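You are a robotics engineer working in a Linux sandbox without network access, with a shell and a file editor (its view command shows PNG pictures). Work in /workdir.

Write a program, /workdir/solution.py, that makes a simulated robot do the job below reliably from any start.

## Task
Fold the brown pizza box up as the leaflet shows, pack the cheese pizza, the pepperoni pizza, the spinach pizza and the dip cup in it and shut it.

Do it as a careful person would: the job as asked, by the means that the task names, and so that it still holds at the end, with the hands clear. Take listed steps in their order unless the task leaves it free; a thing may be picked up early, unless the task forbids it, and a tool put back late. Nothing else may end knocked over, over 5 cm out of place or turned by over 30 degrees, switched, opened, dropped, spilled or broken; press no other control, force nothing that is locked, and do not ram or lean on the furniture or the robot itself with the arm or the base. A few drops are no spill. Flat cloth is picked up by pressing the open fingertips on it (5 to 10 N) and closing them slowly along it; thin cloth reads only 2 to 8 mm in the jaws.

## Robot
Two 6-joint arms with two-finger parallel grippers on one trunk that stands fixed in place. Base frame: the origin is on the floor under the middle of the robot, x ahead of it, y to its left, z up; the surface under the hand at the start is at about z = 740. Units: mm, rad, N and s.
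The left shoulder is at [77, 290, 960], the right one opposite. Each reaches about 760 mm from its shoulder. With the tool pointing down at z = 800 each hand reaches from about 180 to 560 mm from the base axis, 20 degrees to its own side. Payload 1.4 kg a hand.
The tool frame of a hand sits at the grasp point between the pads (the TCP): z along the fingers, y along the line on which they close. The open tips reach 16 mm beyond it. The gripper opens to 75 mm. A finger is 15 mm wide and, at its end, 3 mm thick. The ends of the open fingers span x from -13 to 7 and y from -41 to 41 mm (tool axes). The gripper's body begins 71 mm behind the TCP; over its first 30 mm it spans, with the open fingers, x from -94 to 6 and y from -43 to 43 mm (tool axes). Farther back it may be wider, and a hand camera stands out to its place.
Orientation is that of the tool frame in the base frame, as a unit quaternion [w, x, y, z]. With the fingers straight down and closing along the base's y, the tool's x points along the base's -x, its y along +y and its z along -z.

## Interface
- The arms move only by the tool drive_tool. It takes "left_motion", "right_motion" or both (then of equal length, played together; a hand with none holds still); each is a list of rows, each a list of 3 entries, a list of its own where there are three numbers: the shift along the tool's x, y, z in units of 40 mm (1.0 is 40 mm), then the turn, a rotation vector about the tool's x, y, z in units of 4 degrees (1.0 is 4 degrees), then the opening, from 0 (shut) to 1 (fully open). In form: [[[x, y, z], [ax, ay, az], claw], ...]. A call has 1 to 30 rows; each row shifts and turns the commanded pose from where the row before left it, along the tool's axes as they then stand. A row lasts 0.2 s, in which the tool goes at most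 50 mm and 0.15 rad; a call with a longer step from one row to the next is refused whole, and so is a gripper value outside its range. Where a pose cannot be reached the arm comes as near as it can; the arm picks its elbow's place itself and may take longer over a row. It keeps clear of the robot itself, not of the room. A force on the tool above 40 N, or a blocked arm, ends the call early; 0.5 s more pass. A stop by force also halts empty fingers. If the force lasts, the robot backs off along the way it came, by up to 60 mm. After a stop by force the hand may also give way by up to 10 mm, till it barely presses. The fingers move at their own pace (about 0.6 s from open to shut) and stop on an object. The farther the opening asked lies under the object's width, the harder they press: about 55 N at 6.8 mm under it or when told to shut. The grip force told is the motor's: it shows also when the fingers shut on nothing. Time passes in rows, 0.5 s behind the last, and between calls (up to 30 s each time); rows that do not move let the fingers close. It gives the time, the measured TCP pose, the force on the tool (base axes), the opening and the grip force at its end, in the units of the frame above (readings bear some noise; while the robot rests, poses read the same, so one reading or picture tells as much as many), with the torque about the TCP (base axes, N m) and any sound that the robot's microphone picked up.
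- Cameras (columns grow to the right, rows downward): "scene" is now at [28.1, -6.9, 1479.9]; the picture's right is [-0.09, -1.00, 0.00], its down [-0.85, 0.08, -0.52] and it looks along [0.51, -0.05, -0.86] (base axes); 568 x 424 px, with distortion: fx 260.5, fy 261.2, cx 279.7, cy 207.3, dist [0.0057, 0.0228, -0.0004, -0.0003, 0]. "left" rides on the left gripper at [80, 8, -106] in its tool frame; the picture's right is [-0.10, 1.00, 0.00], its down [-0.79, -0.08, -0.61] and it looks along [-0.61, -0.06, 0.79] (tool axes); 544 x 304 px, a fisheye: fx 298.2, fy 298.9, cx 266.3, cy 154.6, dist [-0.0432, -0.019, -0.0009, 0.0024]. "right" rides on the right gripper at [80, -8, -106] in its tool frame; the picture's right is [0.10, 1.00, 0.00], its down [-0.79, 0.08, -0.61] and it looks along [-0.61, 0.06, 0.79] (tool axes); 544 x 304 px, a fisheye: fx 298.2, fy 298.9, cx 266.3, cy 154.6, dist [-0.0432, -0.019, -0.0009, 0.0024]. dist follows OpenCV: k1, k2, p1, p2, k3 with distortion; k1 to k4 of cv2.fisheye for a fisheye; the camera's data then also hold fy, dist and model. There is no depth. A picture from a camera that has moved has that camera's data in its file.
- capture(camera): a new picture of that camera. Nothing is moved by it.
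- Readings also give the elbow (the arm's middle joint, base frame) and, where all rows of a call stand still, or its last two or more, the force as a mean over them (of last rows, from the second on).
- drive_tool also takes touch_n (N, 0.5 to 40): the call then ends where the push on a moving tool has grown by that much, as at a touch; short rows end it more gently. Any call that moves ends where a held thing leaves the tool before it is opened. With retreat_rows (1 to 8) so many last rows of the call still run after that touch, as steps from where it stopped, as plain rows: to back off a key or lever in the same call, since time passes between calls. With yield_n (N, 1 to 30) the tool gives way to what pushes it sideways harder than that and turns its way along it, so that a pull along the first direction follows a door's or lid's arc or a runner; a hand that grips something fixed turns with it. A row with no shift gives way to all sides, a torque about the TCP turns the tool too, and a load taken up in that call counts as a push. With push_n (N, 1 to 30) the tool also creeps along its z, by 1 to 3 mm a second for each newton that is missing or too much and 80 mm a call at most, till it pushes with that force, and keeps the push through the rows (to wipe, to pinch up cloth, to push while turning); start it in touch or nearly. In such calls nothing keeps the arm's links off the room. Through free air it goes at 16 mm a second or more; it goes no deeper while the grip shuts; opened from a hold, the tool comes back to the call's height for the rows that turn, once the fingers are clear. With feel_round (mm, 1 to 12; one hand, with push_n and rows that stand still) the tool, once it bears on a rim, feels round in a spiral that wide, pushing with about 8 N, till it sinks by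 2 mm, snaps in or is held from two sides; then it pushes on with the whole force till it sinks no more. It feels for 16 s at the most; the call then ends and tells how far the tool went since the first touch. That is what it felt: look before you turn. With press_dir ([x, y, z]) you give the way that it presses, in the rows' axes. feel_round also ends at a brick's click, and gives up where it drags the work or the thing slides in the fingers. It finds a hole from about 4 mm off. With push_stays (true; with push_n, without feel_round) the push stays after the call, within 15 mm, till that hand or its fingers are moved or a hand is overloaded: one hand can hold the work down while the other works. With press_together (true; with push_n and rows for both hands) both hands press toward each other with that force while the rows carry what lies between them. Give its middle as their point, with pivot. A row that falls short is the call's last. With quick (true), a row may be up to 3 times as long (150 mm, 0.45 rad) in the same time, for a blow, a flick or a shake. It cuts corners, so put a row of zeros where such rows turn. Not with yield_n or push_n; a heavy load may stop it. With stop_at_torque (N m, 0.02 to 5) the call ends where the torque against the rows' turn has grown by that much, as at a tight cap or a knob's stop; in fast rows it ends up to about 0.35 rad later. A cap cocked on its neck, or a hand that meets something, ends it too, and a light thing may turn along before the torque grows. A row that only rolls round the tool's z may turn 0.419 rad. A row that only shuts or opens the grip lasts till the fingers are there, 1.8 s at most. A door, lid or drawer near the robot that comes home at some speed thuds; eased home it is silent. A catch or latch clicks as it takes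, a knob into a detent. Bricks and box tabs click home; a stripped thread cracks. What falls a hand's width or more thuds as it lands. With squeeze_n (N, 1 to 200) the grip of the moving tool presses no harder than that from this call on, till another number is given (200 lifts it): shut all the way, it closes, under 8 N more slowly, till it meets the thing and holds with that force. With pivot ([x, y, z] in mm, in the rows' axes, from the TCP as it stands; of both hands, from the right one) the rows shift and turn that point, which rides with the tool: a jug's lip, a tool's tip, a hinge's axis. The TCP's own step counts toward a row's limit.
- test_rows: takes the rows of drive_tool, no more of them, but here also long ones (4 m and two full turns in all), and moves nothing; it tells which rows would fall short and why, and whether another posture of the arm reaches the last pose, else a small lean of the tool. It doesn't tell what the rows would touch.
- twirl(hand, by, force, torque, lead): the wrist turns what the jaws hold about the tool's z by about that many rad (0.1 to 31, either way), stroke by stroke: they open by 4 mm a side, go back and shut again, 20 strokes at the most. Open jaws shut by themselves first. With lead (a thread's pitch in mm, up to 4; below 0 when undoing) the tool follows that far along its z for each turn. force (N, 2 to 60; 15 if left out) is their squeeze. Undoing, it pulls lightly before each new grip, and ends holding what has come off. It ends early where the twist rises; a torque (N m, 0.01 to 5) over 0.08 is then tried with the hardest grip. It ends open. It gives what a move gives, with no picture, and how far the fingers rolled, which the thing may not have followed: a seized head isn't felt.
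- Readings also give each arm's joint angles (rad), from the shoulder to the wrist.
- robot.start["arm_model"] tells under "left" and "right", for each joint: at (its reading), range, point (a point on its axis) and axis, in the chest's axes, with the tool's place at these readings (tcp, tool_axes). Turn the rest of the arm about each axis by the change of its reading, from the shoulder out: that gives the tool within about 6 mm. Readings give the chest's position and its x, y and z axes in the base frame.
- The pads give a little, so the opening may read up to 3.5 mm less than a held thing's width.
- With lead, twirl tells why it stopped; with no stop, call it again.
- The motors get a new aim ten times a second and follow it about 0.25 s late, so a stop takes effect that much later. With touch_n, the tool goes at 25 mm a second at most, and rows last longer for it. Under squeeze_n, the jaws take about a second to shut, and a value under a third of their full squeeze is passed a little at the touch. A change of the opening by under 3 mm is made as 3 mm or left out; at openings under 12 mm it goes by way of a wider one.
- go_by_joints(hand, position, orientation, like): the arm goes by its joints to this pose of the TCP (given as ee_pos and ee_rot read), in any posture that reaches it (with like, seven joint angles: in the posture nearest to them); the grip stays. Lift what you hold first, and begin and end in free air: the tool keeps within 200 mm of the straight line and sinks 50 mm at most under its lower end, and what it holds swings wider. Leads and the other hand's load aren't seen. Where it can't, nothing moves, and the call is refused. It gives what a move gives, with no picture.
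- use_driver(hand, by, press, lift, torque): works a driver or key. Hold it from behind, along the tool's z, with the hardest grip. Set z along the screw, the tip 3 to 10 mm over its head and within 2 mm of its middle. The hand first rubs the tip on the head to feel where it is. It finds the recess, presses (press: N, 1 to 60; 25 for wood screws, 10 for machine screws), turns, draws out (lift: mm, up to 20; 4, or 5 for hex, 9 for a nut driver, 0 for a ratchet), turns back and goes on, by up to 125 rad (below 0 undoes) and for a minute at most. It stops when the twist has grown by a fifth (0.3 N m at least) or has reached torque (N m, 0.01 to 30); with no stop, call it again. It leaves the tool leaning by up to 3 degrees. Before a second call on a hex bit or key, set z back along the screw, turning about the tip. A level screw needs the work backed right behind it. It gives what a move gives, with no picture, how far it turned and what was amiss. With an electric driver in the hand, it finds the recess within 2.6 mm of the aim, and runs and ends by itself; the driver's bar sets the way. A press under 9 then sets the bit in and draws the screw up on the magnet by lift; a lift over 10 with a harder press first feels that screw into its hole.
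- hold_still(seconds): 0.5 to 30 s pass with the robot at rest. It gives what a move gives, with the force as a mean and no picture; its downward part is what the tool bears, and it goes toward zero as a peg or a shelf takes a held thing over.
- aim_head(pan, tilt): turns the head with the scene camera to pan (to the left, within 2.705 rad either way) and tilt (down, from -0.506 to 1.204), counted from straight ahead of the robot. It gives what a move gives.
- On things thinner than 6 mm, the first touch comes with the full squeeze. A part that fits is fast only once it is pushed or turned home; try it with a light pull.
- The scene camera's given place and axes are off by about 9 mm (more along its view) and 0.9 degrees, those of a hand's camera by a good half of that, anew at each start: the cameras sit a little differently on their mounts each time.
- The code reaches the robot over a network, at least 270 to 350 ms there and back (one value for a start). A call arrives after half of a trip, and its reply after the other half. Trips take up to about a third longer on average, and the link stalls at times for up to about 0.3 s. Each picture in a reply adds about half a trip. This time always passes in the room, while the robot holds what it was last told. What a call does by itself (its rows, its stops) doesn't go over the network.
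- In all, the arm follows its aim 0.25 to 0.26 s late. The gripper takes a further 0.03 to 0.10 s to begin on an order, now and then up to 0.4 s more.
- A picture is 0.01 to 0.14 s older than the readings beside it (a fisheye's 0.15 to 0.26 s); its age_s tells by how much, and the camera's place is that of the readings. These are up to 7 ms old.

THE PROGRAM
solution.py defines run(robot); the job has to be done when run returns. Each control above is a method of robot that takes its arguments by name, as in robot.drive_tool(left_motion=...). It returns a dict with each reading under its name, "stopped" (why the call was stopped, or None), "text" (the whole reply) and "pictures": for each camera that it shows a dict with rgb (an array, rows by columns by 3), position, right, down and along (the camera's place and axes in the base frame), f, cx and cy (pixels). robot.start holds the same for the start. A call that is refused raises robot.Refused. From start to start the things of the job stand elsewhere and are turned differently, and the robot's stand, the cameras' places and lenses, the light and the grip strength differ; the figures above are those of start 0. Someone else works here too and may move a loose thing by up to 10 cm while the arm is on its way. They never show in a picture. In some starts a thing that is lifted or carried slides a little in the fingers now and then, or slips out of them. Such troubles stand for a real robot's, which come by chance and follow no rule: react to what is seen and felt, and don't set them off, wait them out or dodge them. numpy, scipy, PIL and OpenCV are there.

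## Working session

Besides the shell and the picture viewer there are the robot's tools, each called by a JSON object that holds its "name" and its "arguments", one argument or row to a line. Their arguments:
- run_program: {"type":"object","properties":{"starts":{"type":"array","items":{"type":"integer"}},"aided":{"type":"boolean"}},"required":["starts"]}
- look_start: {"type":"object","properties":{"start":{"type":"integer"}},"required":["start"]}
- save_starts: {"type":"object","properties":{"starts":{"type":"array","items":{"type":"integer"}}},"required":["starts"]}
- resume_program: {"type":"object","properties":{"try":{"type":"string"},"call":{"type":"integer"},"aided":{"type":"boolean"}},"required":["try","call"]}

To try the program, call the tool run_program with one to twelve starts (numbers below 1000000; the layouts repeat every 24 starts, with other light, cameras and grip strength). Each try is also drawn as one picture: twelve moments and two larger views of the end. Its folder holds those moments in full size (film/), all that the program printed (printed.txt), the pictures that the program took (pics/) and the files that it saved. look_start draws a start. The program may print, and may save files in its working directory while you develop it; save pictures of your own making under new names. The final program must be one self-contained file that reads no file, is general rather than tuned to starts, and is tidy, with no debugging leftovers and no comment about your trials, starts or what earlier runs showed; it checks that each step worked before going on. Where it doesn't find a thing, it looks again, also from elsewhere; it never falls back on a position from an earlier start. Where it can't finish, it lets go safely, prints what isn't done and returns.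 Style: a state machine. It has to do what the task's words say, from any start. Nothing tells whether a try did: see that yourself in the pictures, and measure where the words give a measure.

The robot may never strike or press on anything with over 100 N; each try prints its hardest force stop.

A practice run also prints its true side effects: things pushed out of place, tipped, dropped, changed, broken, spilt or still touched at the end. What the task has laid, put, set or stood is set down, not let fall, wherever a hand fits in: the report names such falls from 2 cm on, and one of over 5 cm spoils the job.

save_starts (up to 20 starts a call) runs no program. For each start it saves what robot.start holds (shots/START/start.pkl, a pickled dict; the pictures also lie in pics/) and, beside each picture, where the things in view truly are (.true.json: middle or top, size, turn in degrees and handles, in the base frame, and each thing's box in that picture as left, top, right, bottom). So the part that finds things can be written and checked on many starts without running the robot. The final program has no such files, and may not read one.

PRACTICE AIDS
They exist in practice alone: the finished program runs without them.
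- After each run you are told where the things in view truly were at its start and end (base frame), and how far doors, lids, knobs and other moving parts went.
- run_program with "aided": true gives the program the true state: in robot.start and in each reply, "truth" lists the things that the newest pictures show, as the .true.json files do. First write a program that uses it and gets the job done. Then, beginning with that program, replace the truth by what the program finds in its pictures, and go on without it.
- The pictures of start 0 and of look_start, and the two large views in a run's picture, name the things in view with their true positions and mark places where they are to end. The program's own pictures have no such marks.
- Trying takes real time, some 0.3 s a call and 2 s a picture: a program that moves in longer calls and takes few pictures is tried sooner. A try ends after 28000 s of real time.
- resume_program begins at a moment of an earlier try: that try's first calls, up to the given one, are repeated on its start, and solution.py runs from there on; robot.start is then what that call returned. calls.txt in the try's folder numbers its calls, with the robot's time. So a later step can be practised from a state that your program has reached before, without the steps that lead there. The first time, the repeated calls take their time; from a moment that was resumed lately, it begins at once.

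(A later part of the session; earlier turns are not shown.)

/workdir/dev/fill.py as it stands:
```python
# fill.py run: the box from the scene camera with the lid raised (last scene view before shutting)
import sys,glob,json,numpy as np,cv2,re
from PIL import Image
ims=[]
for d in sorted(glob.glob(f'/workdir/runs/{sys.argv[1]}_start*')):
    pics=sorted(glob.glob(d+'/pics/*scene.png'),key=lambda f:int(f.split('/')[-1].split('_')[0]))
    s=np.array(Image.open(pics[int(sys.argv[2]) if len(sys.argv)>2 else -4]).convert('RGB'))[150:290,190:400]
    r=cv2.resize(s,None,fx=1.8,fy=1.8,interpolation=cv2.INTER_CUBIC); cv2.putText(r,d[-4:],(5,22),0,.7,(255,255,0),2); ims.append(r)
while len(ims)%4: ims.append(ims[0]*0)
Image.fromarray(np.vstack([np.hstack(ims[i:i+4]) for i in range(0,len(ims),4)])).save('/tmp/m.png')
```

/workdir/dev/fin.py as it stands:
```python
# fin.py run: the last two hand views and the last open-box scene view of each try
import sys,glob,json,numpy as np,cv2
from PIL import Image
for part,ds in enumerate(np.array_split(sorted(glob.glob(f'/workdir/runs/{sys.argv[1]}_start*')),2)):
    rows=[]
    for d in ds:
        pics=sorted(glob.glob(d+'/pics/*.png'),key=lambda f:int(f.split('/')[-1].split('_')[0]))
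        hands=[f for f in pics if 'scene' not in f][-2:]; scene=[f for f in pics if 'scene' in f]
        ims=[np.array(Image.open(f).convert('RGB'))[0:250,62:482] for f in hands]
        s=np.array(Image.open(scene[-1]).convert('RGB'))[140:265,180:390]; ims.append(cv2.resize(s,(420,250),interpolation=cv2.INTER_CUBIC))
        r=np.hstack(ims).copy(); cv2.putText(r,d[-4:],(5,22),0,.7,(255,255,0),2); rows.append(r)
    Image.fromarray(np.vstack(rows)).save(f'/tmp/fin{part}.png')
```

{"name": "run_program", "arguments": {
  "starts": [4800,4801,4802,4803,4804,4805,4806,4807,4808,4809,4810,4811]
}}

```text
start 4800: the program ran to its end; ended at 2590 s after 881 calls; force stops 0; side effects: none; picture: runs/105_start4800/film.png
truly, at the start (base frame, mm): brown pizza box middle [489.0, -39.0, 741.0], turned 17.0 degrees; cheese pizza middle [430.0, 383.0, 760.0], turned -99.0 degrees; brown pizza box inside top [489.0, -37.0, 743.0], turned 17.0 degrees; pepperoni pizza middle [512.0, -386.0, 760.0], turned 147.0 degrees; spinach pizza middle [528.0, 368.0, 760.0], turned -19.0 degrees; dip cup middle [416.0, -415.0, 762.0], turned 107.0 degrees; brown pizza box left front ear middle [414.0, -189.0, 741.0], turned to -0.0 degrees (shut 90.0, open 0.0); brown pizza box left side middle [378.0, -72.0, 741.0], turned to 0.0 degrees (shut 90.0, open 0.0); brown pizza box left lid wing middle [318.0, 160.0, 741.0], turned to 0.0 degrees (shut 90.0, open 0.0); brown pizza box left back ear middle [344.0, 43.0, 741.0], turned to 0.0 degrees (shut 90.0, open 0.0); brown pizza box front wall middle [524.0, -154.0, 741.0], turned to -0.0 degrees (shut 90.0, open 0.0); brown pizza box wall top middle [532.0, -181.0, 741.0], turned to -0.0 degrees (shut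 90.0, open 0.0); brown pizza box lid middle [420.0, 187.0, 741.0], turned to 0.0 degrees (shut 90.0, open 0.0); brown pizza box inner wall middle [540.0, -206.0, 741.0], turned to 0.0 degrees (shut 90.0, open 0.0); brown pizza box back wall middle [454.0, 77.0, 741.0], turned to -0.0 degrees (shut 90.0, open 0.0); brown pizza box lid flap middle [388.0, 294.0, 741.0], turned to 0.0 degrees (shut 90.0, open 0.0)
truly, at the end (base frame, mm): brown pizza box middle [389.0, -95.0, 741.0], turned -1.0 degrees; serving board middle [464.0, -400.0, 746.0], turned 107.0 degrees; serving board middle [479.0, 376.0, 746.0], turned -99.0 degrees; brown pizza box wall top middle [388.0, -189.0, 789.0], turned to 93.9 degrees (shut 90.0, open 0.0); brown pizza box front wall middle [388.0, -192.0, 766.0], turned to 89.4 degrees (shut 90.0, open 0.0); brown pizza box inner wall middle [388.0, -185.0, 765.0], turned to 85.2 degrees (shut 90.0, open 0.0); brown pizza box lid flap middle [388.0, -181.0, 767.0], turned to 86.2 degrees (shut 90.0, open 0.0)
truly, parts that move: brown pizza box left front ear turns from 90 (shut) to 0 (open) degrees: -0 at the start, -37.5 to 148.6 on the way, 89.6 at the end; brown pizza box left side turns from 90 (shut) to 0 (open) degrees: 0 at the start, 0 to 148.8 on the way, 89.7 at the end; brown pizza box left lid wing turns from 90 (shut) to 0 (open) degrees: 0 at the start, 0 to 156.6 on the way, 93 at the end; brown pizza box left back ear turns from 90 (shut) to 0 (open) degrees: 0 at the start, -37.5 to 149.9 on the way, 89.4 at the end; brown pizza box front wall turns from 90 (shut) to 0 (open) degrees: -0 at the start, -0 to 90.6 on the way, 89.4 at the end; brown pizza box wall top turns from 90 (shut) to 0 (open) degrees: -0 at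 the start, -0 to 98.4 on the way, 93.9 at the end; brown pizza box lid turns from 90 (shut) to 0 (open) degrees: 0 at the start, -2.1 to 93.4 on the way, 93.4 at the end; brown pizza box inner wall turns from 90 (shut) to 0 (open) degrees: 0 at the start, 0 to 110.3 on the way, 85.2 at the end
make_fold: the finger has slipped off the card
pack: a move ended early: stopped in row 18 (left hand): the held thing left the tool; the commanded pose is now the measured one
clear_board: the spinach pizza cannot be taken where it lies
pack: the spinach pizza is not found
The box is folded, packed and shut.

start 4801: the program ran to its end; ended at 2166 s after 727 calls; force stops 0; side effects: none; picture: runs/105_start4801/film.png
truly, at the start (base frame, mm): brown pizza box middle [479.0, -20.0, 741.0], turned 19.0 degrees; cheese pizza middle [494.0, 480.0, 760.0], turned 90.0 degrees; brown pizza box inside top [479.0, -18.0, 743.0], turned 19.0 degrees; pepperoni pizza middle [490.0, -421.0, 760.0], turned 26.0 degrees; spinach pizza middle [394.0, 481.0, 760.0], turned 170.0 degrees; dip cup middle [513.0, -324.0, 762.0], turned -14.0 degrees; brown pizza box left side middle [370.0, -57.0, 741.0], turned to 0.0 degrees (shut 90.0, open 0.0); brown pizza box left front ear middle [409.0, -173.0, 741.0], turned to -0.0 degrees (shut 90.0, open 0.0); brown pizza box left back ear middle [332.0, 57.0, 741.0], turned to 0.0 degrees (shut 90.0, open 0.0); brown pizza box left lid wing middle [303.0, 173.0, 741.0], turned to 0.0 degrees (shut 90.0, open 0.0); brown pizza box lid middle [404.0, 204.0, 741.0], turned to 0.0 degrees (shut 90.0, open 0.0); brown pizza box back wall middle [441.0, 95.0, 741.0], turned to -0.0 degrees (shut 90.0, open 0.0);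 brown pizza box front wall middle [518.0, -134.0, 741.0], turned to -0.0 degrees (shut 90.0, open 0.0); brown pizza box wall top middle [527.0, -160.0, 741.0], turned to -0.0 degrees (shut 90.0, open 0.0); brown pizza box inner wall middle [535.0, -186.0, 741.0], turned to 0.0 degrees (shut 90.0, open 0.0); brown pizza box lid flap middle [369.0, 309.0, 741.0], turned to 0.0 degrees (shut 90.0, open 0.0)
truly, at the end (base frame, mm): brown pizza box middle [393.0, -36.0, 741.0], turned -1.0 degrees; serving board middle [444.0, 480.0, 746.0], turned 90.0 degrees; serving board middle [501.0, -373.0, 746.0], turned -14.0 degrees
truly, parts that move: brown pizza box left side turns from 90 (shut) to 0 (open) degrees: 0 at the start, 0 to 153.3 on the way, 89.9 at the end; brown pizza box left front ear turns from 90 (shut) to 0 (open) degrees: -0 at the start, -54.3 to 149.4 on the way, 89.6 at the end; brown pizza box left back ear turns from 90 (shut) to 0 (open) degrees: 0 at the start, -54.3 to 149.4 on the way, 89.4 at the end; brown pizza box left lid wing turns from 90 (shut) to 0 (open) degrees: 0 at the start, 0 to 162.4 on the way, 96.8 at the end; brown pizza box lid turns from 90 (shut) to 0 (open) degrees: 0 at the start, -2.1 to 94.3 on the way, 94.3 at the end; brown pizza box back wall turns from 90 (shut) to 0 (open) degrees: -0 at the start, -0.8 to 90.5 on the way, 87.5 at the end; brown pizza box front wall turns from 90 (shut) to 0 (open) degrees: -0 at the start, -0 to 90.6 on the way, 89.4 at the end; brown pizza box wall top turns from 90 (shut) to 0 (open) degrees: -0 at the start, -0 to 98.5 on the way, 93.9 at the end
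The box is folded, packed and shut.

start 4802: the program ran to its end; ended at 2329 s after 769 calls; force stops 0; side effects: none; picture: runs/105_start4802/film.png
truly, at the start (base frame, mm): brown pizza box middle [403.0, -132.0, 741.0], turned 5.0 degrees; cheese pizza middle [681.0, 343.0, 760.0], turned 105.0 degrees; brown pizza box inside top [403.0, -131.0, 743.0], turned 5.0 degrees; pepperoni pizza middle [583.0, -446.0, 760.0], turned 89.0 degrees; spinach pizza middle [584.0, 317.0, 760.0], turned -175.0 degrees; dip cup middle [507.0, -380.0, 762.0], turned 49.0 degrees; brown pizza box left front ear middle [299.0, -264.0, 741.0], turned to -0.0 degrees (shut 90.0, open 0.0); brown pizza box left side middle [288.0, -142.0, 741.0], turned to 0.0 degrees (shut 90.0, open 0.0); brown pizza box front wall middle [414.0, -253.0, 741.0], turned to -0.0 degrees (shut 90.0, open 0.0); brown pizza box wall top middle [416.0, -280.0, 741.0], turned to -0.0 degrees (shut 90.0, open 0.0); brown pizza box left lid wing middle [277.0, 97.0, 741.0], turned to 0.0 degrees (shut 90.0, open 0.0); brown pizza box inner wall middle [419.0, -307.0, 741.0], turned to 0.0 degrees (shut 90.0, open 0.0); brown pizza box left back ear middle [278.0, -23.0, 741.0], turned to 0.0 degrees (shut 90.0, open 0.0); brown pizza box lid middle [382.0, 103.0, 741.0], turned to 0.0 degrees (shut 90.0, open 0.0); brown pizza box back wall middle [393.0, -12.0, 741.0], turned to -0.0 degrees (shut 90.0, open 0.0); brown pizza box right front ear middle [529.0, -244.0, 741.0], turned to -0.0 degrees (shut 90.0, open 0.0)
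truly, at the end (base frame, mm): brown pizza box middle [411.0, -91.0, 741.0], turned 0.0 degrees; cheese pizza middle [447.0, -51.0, 751.0], turned 30.0 degrees; brown pizza box inside top [411.0, -90.0, 743.0], turned 0.0 degrees; spinach pizza middle [364.0, -48.0, 751.0], turned 150.0 degrees; dip cup middle [367.0, -123.0, 753.0], turned 104.0 degrees; serving board middle [545.0, -413.0, 746.0], turned 49.0 degrees; brown pizza box wall top middle [411.0, -185.0, 789.0], turned to 94.2 degrees (shut 90.0, open 0.0); brown pizza box front wall middle [411.0, -188.0, 766.0], turned to 89.4 degrees (shut 90.0, open 0.0); brown pizza box inner wall middle [411.0, -181.0, 765.0], turned to 84.9 degrees (shut 90.0, open 0.0); brown pizza box lid flap middle [411.0, -177.0, 773.0], turned to 87.6 degrees (shut 90.0, open 0.0)
truly, parts that move: brown pizza box left front ear turns from 90 (shut) to 0 (open) degrees: -0 at the start, -34.9 to 153.2 on the way, 89.6 at the end; brown pizza box left side turns from 90 (shut) to 0 (open) degrees: 0 at the start, 0 to 148.2 on the way, 89.7 at the end; brown pizza box front wall turns from 90 (shut) to 0 (open) degrees: -0 at the start, -0 to 90.6 on the way, 89.4 at the end; brown pizza box wall top turns from 90 (shut) to 0 (open) degrees: -0 at the start, -0 to 98.1 on the way, 94.2 at the end; brown pizza box left lid wing turns from 90 (shut) to 0 (open) degrees: 0 at the start, 0 to 158.7 on the way, 94.4 at the end; brown pizza box inner wall turns from 90 (shut) to 0 (open) degrees: 0 at the start, 0 to 110.6 on the way, 84.9 at the end; brown pizza box left back ear turns from 90 (shut) to 0 (open) degrees: 0 at the start, -34.8 to 145.9 on the way, 89.4 at the end; brown pizza box lid turns from 90 (shut) to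 0 (open) degrees: 0 at the start, 0 to 91.8 on the way, 91.8 at the end
The box is folded, packed and shut.

start 4803: the program ran to its end; ended at 2495 s after 839 calls; force stops 0; side effects: none; picture: runs/105_start4803/film.png
truly, at the start (base frame, mm): brown pizza box middle [499.0, 74.0, 741.0], turned 4.0 degrees; cheese pizza middle [417.0, 507.0, 760.0], turned -29.0 degrees; brown pizza box inside top [498.0, 75.0, 743.0], turned 4.0 degrees; pepperoni pizza middle [495.0, -275.0, 760.0], turned 155.0 degrees; spinach pizza middle [466.0, 595.0, 760.0], turned 51.0 degrees; dip cup middle [405.0, -317.0, 762.0], turned 115.0 degrees; brown pizza box left back ear middle [375.0, 186.0, 741.0], turned to 0.0 degrees (shut 90.0, open 0.0); brown pizza box left lid wing middle [376.0, 305.0, 741.0], turned to 0.0 degrees (shut 90.0, open 0.0); serving board middle [450.0, -296.0, 746.0], turned 115.0 degrees; brown pizza box left side middle [383.0, 66.0, 741.0], turned to 0.0 degrees (shut 90.0, open 0.0); brown pizza box back wall middle [490.0, 194.0, 741.0], turned to -0.0 degrees (shut 90.0, open 0.0); brown pizza box lid middle [482.0, 309.0, 741.0], turned to 0.0 degrees (shut 90.0, open 0.0); brown pizza box lid flap middle [475.0, 420.0, 741.0], turned to 0.0 degrees (shut 90.0, open 0.0); brown pizza box right back ear middle [605.0, 202.0, 741.0], turned to 0.0 degrees (shut 90.0, open 0.0); brown pizza box right lid wing middle [588.0, 320.0, 741.0], turned to 0.0 degrees (shut 90.0, open 0.0); brown pizza box left front ear middle [392.0, -57.0, 741.0], turned to -0.0 degrees (shut 90.0, open 0.0)
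truly, at the end (base frame, mm): serving board middle [441.0, 551.0, 746.0], turned -29.0 degrees; serving board middle [450.0, -296.0, 746.0], turned 115.0 degrees; brown pizza box wall top middle [386.0, -183.0, 790.0], turned to 79.9 degrees (shut 90.0, open 0.0); brown pizza box front wall middle [386.0, -187.0, 766.0], turned to 89.5 degrees (shut 90.0, open 0.0); brown pizza box inner wall middle [386.0, -180.0, 767.0], turned to 99.1 degrees (shut 90.0, open 0.0); brown pizza box lid flap middle [386.0, -175.0, 772.0], turned to 87.5 degrees (shut 90.0, open 0.0)
truly, parts that move: brown pizza box left back ear turns from 90 (shut) to 0 (open) degrees: 0 at the start, -64 to 150.4 on the way, 89.4 at the end; brown pizza box left lid wing turns from 90 (shut) to 0 (open) degrees: 0 at the start, 0 to 153.5 on the way, 91.4 at the end; brown pizza box left side turns from 90 (shut) to 0 (open) degrees: 0 at the start, 0 to 156.2 on the way, 89.1 at the end; brown pizza box back wall turns from 90 (shut) to 0 (open) degrees: -0 at the start, -0.2 to 90.6 on the way, 87.3 at the end; brown pizza box lid turns from 90 (shut) to 0 (open) degrees: 0 at the start, -1.6 to 92.1 on the way, 92.1 at the end; brown pizza box lid flap turns from 90 (shut) to 0 (open) degrees: 0 at the start, 0 to 106.5 on the way, 87.5 at the end; brown pizza box right back ear turns from 90 (shut) to 0 (open) degrees: 0 at the start, -56.1 to 151.1 on the way, 89.4 at the end; brown pizza box right lid wing turns from 90 (shut) to 0 (open) degrees: 0 at the start, 0 to 151.1 on the way, 90 at the end
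The box is folded, packed and shut.

start 4804: the program ran to its end; ended at 2393 s after 795 calls; force stops 0; side effects: none; picture: runs/105_start4804/film.png
truly, at the start (base frame, mm): brown pizza box middle [466.0, -72.0, 741.0], turned 5.0 degrees; cheese pizza middle [469.0, 381.0, 760.0], turned -53.0 degrees; brown pizza box inside top [466.0, -70.0, 743.0], turned 5.0 degrees; pepperoni pizza middle [594.0, -483.0, 760.0], turned 113.0 degrees; spinach pizza middle [548.0, 441.0, 760.0], turned 27.0 degrees; dip cup middle [498.0, -454.0, 762.0], turned 73.0 degrees; brown pizza box left lid wing middle [338.0, 157.0, 741.0], turned to 0.0 degrees (shut 90.0, open 0.0); brown pizza box left back ear middle [340.0, 37.0, 741.0], turned to 0.0 degrees (shut 90.0, open 0.0); brown pizza box left front ear middle [362.0, -204.0, 741.0], turned to -0.0 degrees (shut 90.0, open 0.0); brown pizza box lid middle [444.0, 164.0, 741.0], turned to 0.0 degrees (shut 90.0, open 0.0); brown pizza box back wall middle [454.0, 49.0, 741.0], turned to -0.0 degrees (shut 90.0, open 0.0); brown pizza box left side middle [351.0, -82.0, 741.0], turned to 0.0 degrees (shut 90.0, open 0.0); brown pizza box lid flap middle [433.0, 274.0, 741.0], turned to 0.0 degrees (shut 90.0, open 0.0); brown pizza box front wall middle [477.0, -192.0, 741.0], turned to -0.0 degrees (shut 90.0, open 0.0); brown pizza box wall top middle [479.0, -219.0, 741.0], turned to -0.0 degrees (shut 90.0, open 0.0); brown pizza box inner wall middle [482.0, -246.0, 741.0], turned to 0.0 degrees (shut 90.0, open 0.0)
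truly, at the end (base frame, mm): brown pizza box middle [392.0, -84.0, 741.0], turned -2.0 degrees; serving board middle [508.0, 411.0, 746.0], turned -53.0 degrees; serving board middle [546.0, -468.0, 746.0], turned 73.0 degrees; brown pizza box wall top middle [388.0, -177.0, 789.0], turned to 90.9 degrees (shut 90.0, open 0.0); brown pizza box front wall middle [388.0, -181.0, 766.0], turned to 89.4 degrees (shut 90.0, open 0.0); brown pizza box inner wall middle [388.0, -174.0, 766.0], turned to 88.2 degrees (shut 90.0, open 0.0); brown pizza box lid flap middle [389.0, -169.0, 770.0], turned to 87.0 degrees (shut 90.0, open 0.0)
truly, parts that move: brown pizza box left lid wing turns from 90 (shut) to 0 (open) degrees: 0 at the start, 0 to 161.6 on the way, 96.2 at the end; brown pizza box left back ear turns from 90 (shut) to 0 (open) degrees: 0 at the start, -44.9 to 148.1 on the way, 89.4 at the end; brown pizza box left front ear turns from 90 (shut) to 0 (open) degrees: -0 at the start, -44.9 to 147.5 on the way, 89.6 at the end; brown pizza box lid turns from 90 (shut) to 0 (open) degrees: 0 at the start, -1.3 to 92.6 on the way, 92.6 at the end; brown pizza box back wall turns from 90 (shut) to 0 (open) degrees: -0 at the start, -2.1 to 90.6 on the way, 87.4 at the end; brown pizza box left side turns from 90 (shut) to 0 (open) degrees: 0 at the start, 0 to 150.8 on the way, 89.3 at the end; brown pizza box lid flap turns from 90 (shut) to 0 (open) degrees: 0 at the start, 0 to 107.7 on the way, 87 at the end; brown pizza box front wall turns from 90 (shut) to 0 (open) degrees: -0 at the start, -0 to 90.6 on the way, 89.4 at the end
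The box is folded, packed and shut.

start 4805: the program ran to its end; ended at 2580 s after 843 calls; force stops 1, the hardest at 40 N; side effects: none; picture: runs/105_start4805/film.png
truly, at the start (base frame, mm): brown pizza box middle [475.0, -179.0, 741.0], turned -4.0 degrees; cheese pizza middle [622.0, 470.0, 760.0], turned -140.0 degrees; brown pizza box inside top [475.0, -178.0, 743.0], turned -4.0 degrees; pepperoni pizza middle [465.0, -477.0, 760.0], turned -20.0 degrees; spinach pizza middle [686.0, 393.0, 760.0], turned -60.0 degrees; dip cup middle [552.0, -427.0, 762.0], turned -60.0 degrees; brown pizza box left side middle [359.0, -170.0, 741.0], turned to 0.0 degrees (shut 90.0, open 0.0); brown pizza box left front ear middle [350.0, -293.0, 741.0], turned to -0.0 degrees (shut 90.0, open 0.0); brown pizza box left back ear middle [369.0, -51.0, 741.0], turned to 0.0 degrees (shut 90.0, open 0.0); brown pizza box front wall middle [465.0, -300.0, 741.0], turned to -0.0 degrees (shut 90.0, open 0.0); brown pizza box back wall middle [484.0, -59.0, 741.0], turned to -0.0 degrees (shut 90.0, open 0.0); brown pizza box wall top middle [463.0, -327.0, 741.0], turned to -0.0 degrees (shut 90.0, open 0.0); brown pizza box left lid wing middle [388.0, 68.0, 741.0], turned to 0.0 degrees (shut 90.0, open 0.0); brown pizza box inner wall middle [461.0, -354.0, 741.0], turned to 0.0 degrees (shut 90.0, open 0.0); brown pizza box right side middle [590.0, -188.0, 741.0], turned to 0.0 degrees (shut 90.0, open 0.0); brown pizza box right front ear middle [581.0, -310.0, 741.0], turned to -0.0 degrees (shut 90.0, open 0.0)
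truly, at the end (base frame, mm): serving board middle [508.0, -452.0, 746.0], turned -60.0 degrees; serving board middle [654.0, 431.0, 746.0], turned -140.0 degrees; brown pizza box wall top middle [446.0, -186.0, 789.0], turned to 94.4 degrees (shut 90.0, open 0.0); brown pizza box front wall middle [445.0, -190.0, 766.0], turned to 89.4 degrees (shut 90.0, open 0.0); brown pizza box inner wall middle [446.0, -182.0, 765.0], turned to 84.7 degrees (shut 90.0, open 0.0); brown pizza box lid flap middle [446.0, -178.0, 771.0], turned to 87.2 degrees (shut 90.0, open 0.0)
truly, parts that move: brown pizza box left side turns from 90 (shut) to 0 (open) degrees: 0 at the start, -0.8 to 153.4 on the way, 89.7 at the end; brown pizza box left front ear turns from 90 (shut) to 0 (open) degrees: -0 at the start, -54.8 to 150.8 on the way, 89.6 at the end; brown pizza box left back ear turns from 90 (shut) to 0 (open) degrees: 0 at the start, -54.7 to 148.6 on the way, 89.4 at the end; brown pizza box front wall turns from 90 (shut) to 0 (open) degrees: -0 at the start, -0.5 to 90.6 on the way, 89.4 at the end; brown pizza box back wall turns from 90 (shut) to 0 (open) degrees: -0 at the start, -0.5 to 90.5 on the way, 87.3 at the end; brown pizza box wall top turns from 90 (shut) to 0 (open) degrees: -0 at the start, -0 to 98.1 on the way, 94.4 at the end; brown pizza box left lid wing turns from 90 (shut) to 0 (open) degrees: 0 at the start, -0.1 to 156.7 on the way, 93.1 at the end; brown pizza box inner wall turns from 90 (shut) to 0 (open) degrees: 0 at the start, 0 to 110 on the way, 84.7 at the end
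shift: a move ended early: right hand out of reach, approached as far as the arm can: row 3 (row 3: joint 6 at its end (1 is at the shoulder); short by 6.0 mm and 0.017 rad)
make_fold: the finger has slipped off the card
make_fold: a move ended early: stopped in row 7 (left hand): the force on the tool passed its limit at 40 N (the readings are from after the stop); the commanded pose is now the measured one
make_fold: the finger has slipped off the card
The box is folded, packed and shut.

start 4806: the program ran to its end; ended at 3110 s after 1038 calls; force stops 1, the hardest at 40 N; side effects: none; picture: runs/105_start4806/film.png
truly, at the start (base frame, mm): brown pizza box middle [503.0, -32.0, 741.0], turned -16.0 degrees; cheese pizza middle [511.0, 449.0, 760.0], turned 54.0 degrees; brown pizza box inside top [503.0, -30.0, 743.0], turned -16.0 degrees; pepperoni pizza middle [588.0, -313.0, 760.0], turned 142.0 degrees; spinach pizza middle [430.0, 508.0, 760.0], turned 134.0 degrees; dip cup middle [490.0, -334.0, 762.0], turned 102.0 degrees; brown pizza box left front ear middle [358.0, -118.0, 741.0], turned to -0.0 degrees (shut 90.0, open 0.0); brown pizza box left side middle [392.0, 0.0, 741.0], turned to 0.0 degrees (shut 90.0, open 0.0); brown pizza box front wall middle [470.0, -148.0, 741.0], turned to -0.0 degrees (shut 90.0, open 0.0); brown pizza box wall top middle [462.0, -174.0, 741.0], turned to -0.0 degrees (shut 90.0, open 0.0); brown pizza box inner wall middle [455.0, -200.0, 741.0], turned to 0.0 degrees (shut 90.0, open 0.0); serving board middle [471.0, 478.0, 746.0], turned 54.0 degrees; brown pizza box left back ear middle [425.0, 115.0, 741.0], turned to 0.0 degrees (shut 90.0, open 0.0); brown pizza box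 right front ear middle [580.0, -181.0, 741.0], turned to -0.0 degrees (shut 90.0, open 0.0); brown pizza box back wall middle [536.0, 84.0, 741.0], turned to -0.0 degrees (shut 90.0, open 0.0); serving board middle [539.0, -324.0, 746.0], turned 102.0 degrees
truly, at the end (base frame, mm): brown pizza box middle [441.0, -96.0, 741.0], turned -1.0 degrees; cheese pizza middle [400.0, -52.0, 751.0], turned 1.0 degrees; brown pizza box inside top [441.0, -94.0, 743.0], turned -1.0 degrees; pepperoni pizza middle [396.0, -133.0, 751.0], turned -83.0 degrees; spinach pizza middle [482.0, -53.0, 751.0], turned 144.0 degrees; dip cup middle [477.0, -134.0, 753.0], turned -127.0 degrees; serving board middle [471.0, 479.0, 746.0], turned 54.0 degrees; serving board middle [539.0, -324.0, 746.0], turned 102.0 degrees; brown pizza box wall top middle [439.0, -189.0, 790.0], turned to 88.0 degrees (shut 90.0, open 0.0); brown pizza box front wall middle [439.0, -193.0, 766.0], turned to 89.4 degrees (shut 90.0, open 0.0); brown pizza box inner wall middle [439.0, -186.0, 766.0], turned to 91.1 degrees (shut 90.0, open 0.0); brown pizza box lid flap middle [439.0, -181.0, 770.0], turned to 87.0 degrees (shut 90.0, open 0.0)
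truly, parts that move: brown pizza box left front ear turns from 90 (shut) to 0 (open) degrees: -0 at the start, -62 to 150.5 on the way, 89.6 at the end; brown pizza box left side turns from 90 (shut) to 0 (open) degrees: 0 at the start, -0.8 to 155.6 on the way, 89.2 at the end; brown pizza box front wall turns from 90 (shut) to 0 (open) degrees: -0 at the start, -0 to 90.6 on the way, 89.4 at the end; brown pizza box wall top turns from 90 (shut) to 0 (open) degrees: -0 at the start, -0.1 to 98.4 on the way, 88 at the end; brown pizza box inner wall turns from 90 (shut) to 0 (open) degrees: 0 at the start, -0.1 to 110.4 on the way, 91.1 at the end; brown pizza box left back ear turns from 90 (shut) to 0 (open) degrees: 0 at the start, -62 to 148.8 on the way, 89.4 at the end; brown pizza box right front ear turns from 90 (shut) to 0 (open) degrees: -0 at the start, -30 to 148.4 on the way, 89.6 at the end; brown pizza box back wall turns from 90 (shut) to 0 (open) degrees: -0 at the start, -0.4 to 90.6 on the way, 87.4 at the end
make_fold: the finger has slipped off the card
make_fold: the finger has slipped off the card
make_fold: the finger has slipped off the card
make_fold: the finger has slipped off the card
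make_fold: a move ended early: stopped in row 6 (left hand): the force on the tool passed its limit at 40 N (the readings are from after the stop); the commanded pose is now the measured one
make_fold: the finger has slipped off the card
pack: a move ended early: stopped in row 15 (left hand): the held thing left the tool; the commanded pose is now the measured one
clear_board: the spinach pizza cannot be taken where it lies
The box is folded, packed and shut.

start 4807: the program ran to its end; ended at 2173 s after 719 calls; force stops 0; side effects: none; picture: runs/105_start4807/film.png
truly, at the start (base frame, mm): brown pizza box middle [450.0, 131.0, 741.0], turned 35.0 degrees; cheese pizza middle [500.0, 495.0, 760.0], turned 63.0 degrees; brown pizza box inside top [449.0, 132.0, 743.0], turned 35.0 degrees; pepperoni pizza middle [542.0, -323.0, 760.0], turned -34.0 degrees; spinach pizza middle [411.0, 540.0, 760.0], turned 143.0 degrees; dip cup middle [638.0, -296.0, 762.0], turned -74.0 degrees; brown pizza box left side middle [355.0, 65.0, 741.0], turned to 0.0 degrees (shut 90.0, open 0.0); brown pizza box left front ear middle [425.0, -36.0, 741.0], turned to -0.0 degrees (shut 90.0, open 0.0); brown pizza box left back ear middle [287.0, 164.0, 741.0], turned to 0.0 degrees (shut 90.0, open 0.0); brown pizza box lid middle [315.0, 325.0, 741.0], turned to -0.0 degrees (shut 90.0, open 0.0); brown pizza box left lid wing middle [227.0, 268.0, 741.0], turned to 0.0 degrees (shut 90.0, open 0.0); brown pizza box back wall middle [381.0, 230.0, 741.0], turned to -0.0 degrees (shut 90.0, open 0.0); brown pizza box front wall middle [519.0, 32.0, 741.0], turned to -0.0 degrees (shut 90.0, open 0.0); brown pizza box lid flap middle [252.0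, 416.0, 741.0], turned to 0.0 degrees (shut 90.0, open 0.0); brown pizza box right lid wing middle [401.0, 388.0, 741.0], turned to 0.0 degrees (shut 90.0, open 0.0); brown pizza box wall top middle [534.0, 9.0, 741.0], turned to -0.0 degrees (shut 90.0, open 0.0)
truly, at the end (base frame, mm): brown pizza box middle [400.0, -65.0, 741.0], turned 1.0 degrees; serving board middle [456.0, 517.0, 746.0], turned 63.0 degrees; serving board middle [590.0, -310.0, 746.0], turned -74.0 degrees; brown pizza box wall top middle [402.0, -158.0, 789.0], turned to 92.8 degrees (shut 90.0, open 0.0); brown pizza box front wall middle [402.0, -162.0, 766.0], turned to 89.4 degrees (shut 90.0, open 0.0); brown pizza box inner wall middle [402.0, -154.0, 766.0], turned to 86.4 degrees (shut 90.0, open 0.0); brown pizza box lid flap middle [402.0, -150.0, 766.0], turned to 86.0 degrees (shut 90.0, open 0.0)
truly, parts that move: brown pizza box left side turns from 90 (shut) to 0 (open) degrees: 0 at the start, 0 to 145.6 on the way, 89.5 at the end; brown pizza box left front ear turns from 90 (shut) to 0 (open) degrees: -0 at the start, -26.4 to 148.3 on the way, 89.6 at the end; brown pizza box left back ear turns from 90 (shut) to 0 (open) degrees: 0 at the start, -26.4 to 149.1 on the way, 89.4 at the end; brown pizza box lid turns from 90 (shut) to 0 (open) degrees: -0 at the start, -1.3 to 93.6 on the way, 93.6 at the end; brown pizza box left lid wing turns from 90 (shut) to 0 (open) degrees: 0 at the start, 0 to 156.9 on the way, 93.4 at the end; brown pizza box back wall turns from 90 (shut) to 0 (open) degrees: -0 at the start, -0.2 to 90.5 on the way, 87.4 at the end; brown pizza box front wall turns from 90 (shut) to 0 (open) degrees: -0 at the start, -0 to 90.6 on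 the way, 89.4 at the end; brown pizza box lid flap turns from 90 (shut) to 0 (open) degrees: 0 at the start, 0 to 103.3 on the way, 86 at the end
The box is folded, packed and shut.

start 4808: the program ran to its end; ended at 2516 s after 811 calls; force stops 0; side effects: none; picture: runs/105_start4808/film.png
truly, at the start (base frame, mm): brown pizza box middle [393.0, -63.0, 741.0], turned -3.0 degrees; cheese pizza middle [529.0, 551.0, 760.0], turned 112.0 degrees; brown pizza box inside top [393.0, -61.0, 743.0], turned -3.0 degrees; pepperoni pizza middle [603.0, -350.0, 760.0], turned 156.0 degrees; spinach pizza middle [436.0, 514.0, 760.0], turned -168.0 degrees; dip cup middle [513.0, -394.0, 762.0], turned 116.0 degrees; serving board middle [482.0, 532.0, 746.0], turned 112.0 degrees; brown pizza box left front ear middle [271.0, -178.0, 741.0], turned to -0.0 degrees (shut 90.0, open 0.0); brown pizza box left side middle [278.0, -56.0, 741.0], turned to 0.0 degrees (shut 90.0, open 0.0); brown pizza box front wall middle [386.0, -183.0, 741.0], turned to -0.0 degrees (shut 90.0, open 0.0); brown pizza box wall top middle [384.0, -210.0, 741.0], turned to -0.0 degrees (shut 90.0, open 0.0); brown pizza box inner wall middle [383.0, -237.0, 741.0], turned to 0.0 degrees (shut 90.0, open 0.0); brown pizza box left back ear middle [285.0, 64.0, 741.0], turned to 0.0 degrees (shut 90.0, open 0.0); brown pizza box right front ear middle [501.0, -192.0, 741.0], turned to -0.0 degrees (shut 90.0, open 0.0); brown pizza box back wall middle [400.0, 58.0, 741.0], turned to -0.0 degrees (shut 90.0, open 0.0); brown pizza box right side middle [509.0, -69.0, 741.0], turned to 0.0 degrees (shut 90.0, open 0.0)
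truly, at the end (base frame, mm): brown pizza box middle [403.0, -97.0, 741.0], turned 2.0 degrees; cheese pizza middle [438.0, -56.0, 751.0], turned 117.0 degrees; spinach pizza middle [359.0, -58.0, 751.0], turned 128.0 degrees; dip cup middle [364.0, -136.0, 753.0], turned 173.0 degrees; serving board middle [482.0, 532.0, 746.0], turned 112.0 degrees; serving board middle [558.0, -372.0, 746.0], turned 116.0 degrees; brown pizza box wall top middle [406.0, -190.0, 790.0], turned to 88.0 degrees (shut 90.0, open 0.0); brown pizza box front wall middle [406.0, -193.0, 766.0], turned to 89.4 degrees (shut 90.0, open 0.0); brown pizza box inner wall middle [406.0, -186.0, 766.0], turned to 91.1 degrees (shut 90.0, open 0.0); brown pizza box lid flap middle [405.0, -182.0, 768.0], turned to 86.6 degrees (shut 90.0, open 0.0)
truly, parts that move: brown pizza box left front ear turns from 90 (shut) to 0 (open) degrees: -0 at the start, -54.3 to 149.7 on the way, 89.6 at the end; brown pizza box left side turns from 90 (shut) to 0 (open) degrees: 0 at the start, 0 to 153.3 on the way, 89.3 at the end; brown pizza box front wall turns from 90 (shut) to 0 (open) degrees: -0 at the start, -0 to 90.6 on the way, 89.4 at the end; brown pizza box wall top turns from 90 (shut) to 0 (open) degrees: -0 at the start, -0 to 98.4 on the way, 88 at the end; brown pizza box inner wall turns from 90 (shut) to 0 (open) degrees: 0 at the start, 0 to 109.6 on the way, 91.1 at the end; brown pizza box left back ear turns from 90 (shut) to 0 (open) degrees: 0 at the start, -54.3 to 148.1 on the way, 89.5 at the end; brown pizza box right front ear turns from 90 (shut) to 0 (open) degrees: -0 at the start, -70.4 to 148.5 on the way, 89.6 at the end; brown pizza box back wall turns from 90 (shut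) to 0 (open) degrees: -0 at the start, -1.4 to 90.6 on the way, 87.4 at the end
make_fold: the finger has slipped off the card
The box is folded, packed and shut.

start 4809: the program ran to its end; ended at 2588 s after 855 calls; force stops 0; side effects: none; picture: runs/105_start4809/film.png
truly, at the start (base frame, mm): brown pizza box middle [472.0, 31.0, 741.0], turned 20.0 degrees; cheese pizza middle [572.0, 441.0, 760.0], turned 1.0 degrees; brown pizza box inside top [472.0, 33.0, 743.0], turned 20.0 degrees; pepperoni pizza middle [467.0, -396.0, 760.0], turned -89.0 degrees; spinach pizza middle [569.0, 541.0, 760.0], turned 81.0 degrees; dip cup middle [545.0, -459.0, 762.0], turned -129.0 degrees; brown pizza box left front ear middle [405.0, -123.0, 741.0], turned to -0.0 degrees (shut 90.0, open 0.0); brown pizza box left side middle [363.0, -8.0, 741.0], turned to 0.0 degrees (shut 90.0, open 0.0); brown pizza box lid flap middle [355.0, 358.0, 741.0], turned to 0.0 degrees (shut 90.0, open 0.0); brown pizza box front wall middle [513.0, -83.0, 741.0], turned to -0.0 degrees (shut 90.0, open 0.0); brown pizza box wall top middle [522.0, -108.0, 741.0], turned to -0.0 degrees (shut 90.0, open 0.0); brown pizza box inner wall middle [531.0, -134.0, 741.0], turned to 0.0 degrees (shut 90.0, open 0.0); serving board middle [571.0, 491.0, 746.0], turned 1.0 degrees; brown pizza box left back ear middle [323.0, 106.0, 741.0], turned to 0.0 degrees (shut 90.0, open 0.0); brown pizza box lid middle [393.0, 254.0, 741.0], turned to -0.0 degrees (shut 90.0, open 0.0); brown pizza box right lid wing middle [491.0, 292.0, 741.0], turned to 0.0 degrees (shut 90.0, open 0.0)
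truly, at the end (base frame, mm): brown pizza box middle [439.0, -87.0, 741.0], turned 0.0 degrees; cheese pizza middle [395.0, -42.0, 751.0], turned -43.0 degrees; brown pizza box inside top [439.0, -85.0, 743.0], turned 0.0 degrees; pepperoni pizza middle [396.0, -125.0, 751.0], turned -36.0 degrees; spinach pizza middle [480.0, -41.0, 751.0], turned 77.0 degrees; dip cup middle [479.0, -125.0, 753.0], turned -88.0 degrees; serving board middle [506.0, -428.0, 746.0], turned -129.0 degrees; serving board middle [571.0, 491.0, 746.0], turned 1.0 degrees; brown pizza box wall top middle [438.0, -180.0, 789.0], turned to 93.1 degrees (shut 90.0, open 0.0); brown pizza box front wall middle [438.0, -184.0, 766.0], turned to 89.4 degrees (shut 90.0, open 0.0); brown pizza box inner wall middle [438.0, -176.0, 766.0], turned to 86.0 degrees (shut 90.0, open 0.0); brown pizza box lid flap middle [438.0, -172.0, 771.0], turned to 87.3 degrees (shut 90.0, open 0.0)
truly, parts that move: brown pizza box left front ear turns from 90 (shut) to 0 (open) degrees: -0 at the start, -61.7 to 146.2 on the way, 89.6 at the end; brown pizza box left side turns from 90 (shut) to 0 (open) degrees: 0 at the start, 0 to 155.6 on the way, 89.6 at the end; brown pizza box lid flap turns from 90 (shut) to 0 (open) degrees: 0 at the start, 0 to 106.7 on the way, 87.3 at the end; brown pizza box front wall turns from 90 (shut) to 0 (open) degrees: -0 at the start, -0 to 90.6 on the way, 89.4 at the end; brown pizza box wall top turns from 90 (shut) to 0 (open) degrees: -0 at the start, -0 to 98.2 on the way, 93.1 at the end; brown pizza box inner wall turns from 90 (shut) to 0 (open) degrees: 0 at the start, 0 to 111.2 on the way, 86 at the end; brown pizza box left back ear turns from 90 (shut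) to 0 (open) degrees: 0 at the start, -61.6 to 149 on the way, 89.4 at the end; brown pizza box lid turns from 90 (shut) to 0 (open) degrees: -0 at the start, -2.2 to 92.2 on the way, 92.2 at the end
make_fold: the finger has slipped off the card
make_fold: the box is not where it was
The box is folded, packed and shut.

start 4810: the program ran to its end; ended at 2502 s after 800 calls; force stops 0; side effects: none; picture: runs/105_start4810/film.png
truly, at the start (base frame, mm): brown pizza box middle [379.0, -66.0, 741.0], turned 11.0 degrees; cheese pizza middle [440.0, 418.0, 760.0], turned 7.0 degrees; brown pizza box inside top [379.0, -64.0, 743.0], turned 11.0 degrees; pepperoni pizza middle [405.0, -429.0, 760.0], turned -26.0 degrees; spinach pizza middle [429.0, 517.0, 760.0], turned 87.0 degrees; dip cup middle [496.0, -388.0, 762.0], turned -66.0 degrees; serving board middle [450.0, -408.0, 746.0], turned -66.0 degrees; serving board middle [435.0, 467.0, 746.0], turned 7.0 degrees; brown pizza box lid flap middle [312.0, 275.0, 741.0], turned to 0.0 degrees (shut 90.0, open 0.0); brown pizza box lid middle [333.0, 166.0, 741.0], turned to 0.0 degrees (shut 90.0, open 0.0); brown pizza box inner wall middle [413.0, -237.0, 741.0], turned to 0.0 degrees (shut 90.0, open 0.0); brown pizza box left lid wing middle [229.0, 149.0, 741.0], turned to 0.0 degrees (shut 90.0, open 0.0); brown pizza box right lid wing middle [436.0, 190.0, 741.0], turned to 0.0 degrees (shut 90.0, open 0.0); brown pizza box left front ear middle [289.0, -208.0, 741.0], turned to -0.0 degrees (shut 90.0, open 0.0); brown pizza box wall top middle [408.0, -211.0, 741.0], turned to -0.0 degrees (shut 90.0, open 0.0); brown pizza box front wall middle [402.0, -184.0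, 741.0], turned to -0.0 degrees (shut 90.0, open 0.0)
truly, at the end (base frame, mm): brown pizza box middle [408.0, -94.0, 741.0], turned -1.0 degrees; cheese pizza middle [367.0, -52.0, 751.0], turned -48.0 degrees; brown pizza box inside top [408.0, -93.0, 743.0], turned -1.0 degrees; pepperoni pizza middle [364.0, -132.0, 751.0], turned 36.0 degrees; spinach pizza middle [448.0, -54.0, 751.0], turned -77.0 degrees; dip cup middle [446.0, -132.0, 753.0], turned 73.0 degrees; serving board middle [435.0, 467.0, 746.0], turned 7.0 degrees; serving board middle [450.0, -409.0, 746.0], turned -66.0 degrees; brown pizza box wall top middle [406.0, -188.0, 789.0], turned to 94.4 degrees (shut 90.0, open 0.0); brown pizza box front wall middle [406.0, -191.0, 766.0], turned to 89.4 degrees (shut 90.0, open 0.0); brown pizza box inner wall middle [406.0, -184.0, 765.0], turned to 84.7 degrees (shut 90.0, open 0.0); brown pizza box lid flap middle [406.0, -180.0, 763.0], turned to 85.1 degrees (shut 90.0, open 0.0)
truly, parts that move: brown pizza box lid flap turns from 90 (shut) to 0 (open) degrees: 0 at the start, 0 to 107 on the way, 85.1 at the end; brown pizza box lid turns from 90 (shut) to 0 (open) degrees: 0 at the start, -2 to 94.6 on the way, 94.5 at the end; brown pizza box inner wall turns from 90 (shut) to 0 (open) degrees: 0 at the start, 0 to 110.6 on the way, 84.7 at the end; brown pizza box left lid wing turns from 90 (shut) to 0 (open) degrees: 0 at the start, 0 to 158.5 on the way, 94.2 at the end; brown pizza box right lid wing turns from 90 (shut) to 0 (open) degrees: 0 at the start, 0 to 158 on the way, 94.1 at the end; brown pizza box left front ear turns from 90 (shut) to 0 (open) degrees: -0 at the start, -36.7 to 147.7 on the way, 89.6 at the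 end; brown pizza box wall top turns from 90 (shut) to 0 (open) degrees: -0 at the start, -0 to 98.4 on the way, 94.4 at the end; brown pizza box front wall turns from 90 (shut) to 0 (open) degrees: -0 at the start, -0 to 90.6 on the way, 89.4 at the end
make_fold: the finger has slipped off the card
The box is folded, packed and shut.

start 4811: the program ran to its end; ended at 2190 s after 712 calls; force stops 0; side effects: none; picture: runs/105_start4811/film.png
truly, at the start (base frame, mm): brown pizza box middle [413.0, -70.0, 741.0], turned 4.0 degrees; cheese pizza middle [599.0, 459.0, 760.0], turned 46.0 degrees; brown pizza box inside top [413.0, -68.0, 743.0], turned 4.0 degrees; pepperoni pizza middle [579.0, -386.0, 760.0], turned 114.0 degrees; spinach pizza middle [527.0, 529.0, 760.0], turned 126.0 degrees; dip cup middle [483.0, -358.0, 762.0], turned 74.0 degrees; brown pizza box left front ear middle [306.0, -200.0, 741.0], turned to -0.0 degrees (shut 90.0, open 0.0); brown pizza box front wall middle [421.0, -191.0, 741.0], turned to -0.0 degrees (shut 90.0, open 0.0); brown pizza box wall top middle [423.0, -218.0, 741.0], turned to -0.0 degrees (shut 90.0, open 0.0); brown pizza box inner wall middle [425.0, -245.0, 741.0], turned to 0.0 degrees (shut 90.0, open 0.0); brown pizza box left side middle [298.0, -77.0, 741.0], turned to 0.0 degrees (shut 90.0, open 0.0); brown pizza box right front ear middle [537.0, -185.0, 741.0], turned to -0.0 degrees (shut 90.0, open 0.0); brown pizza box right side middle [529.0, -63.0, 741.0], turned to 0.0 degrees (shut 90.0, open 0.0); brown pizza box left back ear middle [290.0, 42.0, 741.0], turned to 0.0 degrees (shut 90.0, open 0.0); serving board middle [563.0, 494.0, 746.0], turned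 46.0 degrees; brown pizza box back wall middle [406.0, 50.0, 741.0], turned to -0.0 degrees (shut 90.0, open 0.0)
truly, at the end (base frame, mm): brown pizza box middle [391.0, -77.0, 741.0], turned 0.0 degrees; serving board middle [563.0, 494.0, 746.0], turned 46.0 degrees; serving board middle [531.0, -372.0, 746.0], turned 74.0 degrees; brown pizza box wall top middle [390.0, -171.0, 790.0], turned to 88.8 degrees (shut 90.0, open 0.0); brown pizza box front wall middle [390.0, -174.0, 766.0], turned to 89.4 degrees (shut 90.0, open 0.0); brown pizza box inner wall middle [390.0, -167.0, 766.0], turned to 90.4 degrees (shut 90.0, open 0.0)
truly, parts that move: brown pizza box left front ear turns from 90 (shut) to 0 (open) degrees: -0 at the start, -66.7 to 147.8 on the way, 89.6 at the end; brown pizza box front wall turns from 90 (shut) to 0 (open) degrees: -0 at the start, -0 to 90.6 on the way, 89.4 at the end; brown pizza box wall top turns from 90 (shut) to 0 (open) degrees: -0 at the start, -0 to 98.5 on the way, 88.8 at the end; brown pizza box inner wall turns from 90 (shut) to 0 (open) degrees: 0 at the start, 0 to 110.4 on the way, 90.4 at the end; brown pizza box left side turns from 90 (shut) to 0 (open) degrees: 0 at the start, 0 to 157.1 on the way, 89.5 at the end; brown pizza box right front ear turns from 90 (shut) to 0 (open) degrees: -0 at the start, -31.3 to 147.5 on the way, 89.6 at the end; brown pizza box right side turns from 90 (shut) to 0 (open) degrees: 0 at the start, 0 to 147.5 on the way, 89.5 at the end; brown pizza box left back ear turns from 90 (shut) to 0 (open) degrees: 0 at the start, -66.7 to 150.6 on the way, 89.4 at the end
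The box is folded, packed and shut.
```

```bash
cd /workdir; python3 dev/fin.py 105; python3 dev/fill.py 105
```

```text
(no output)
```

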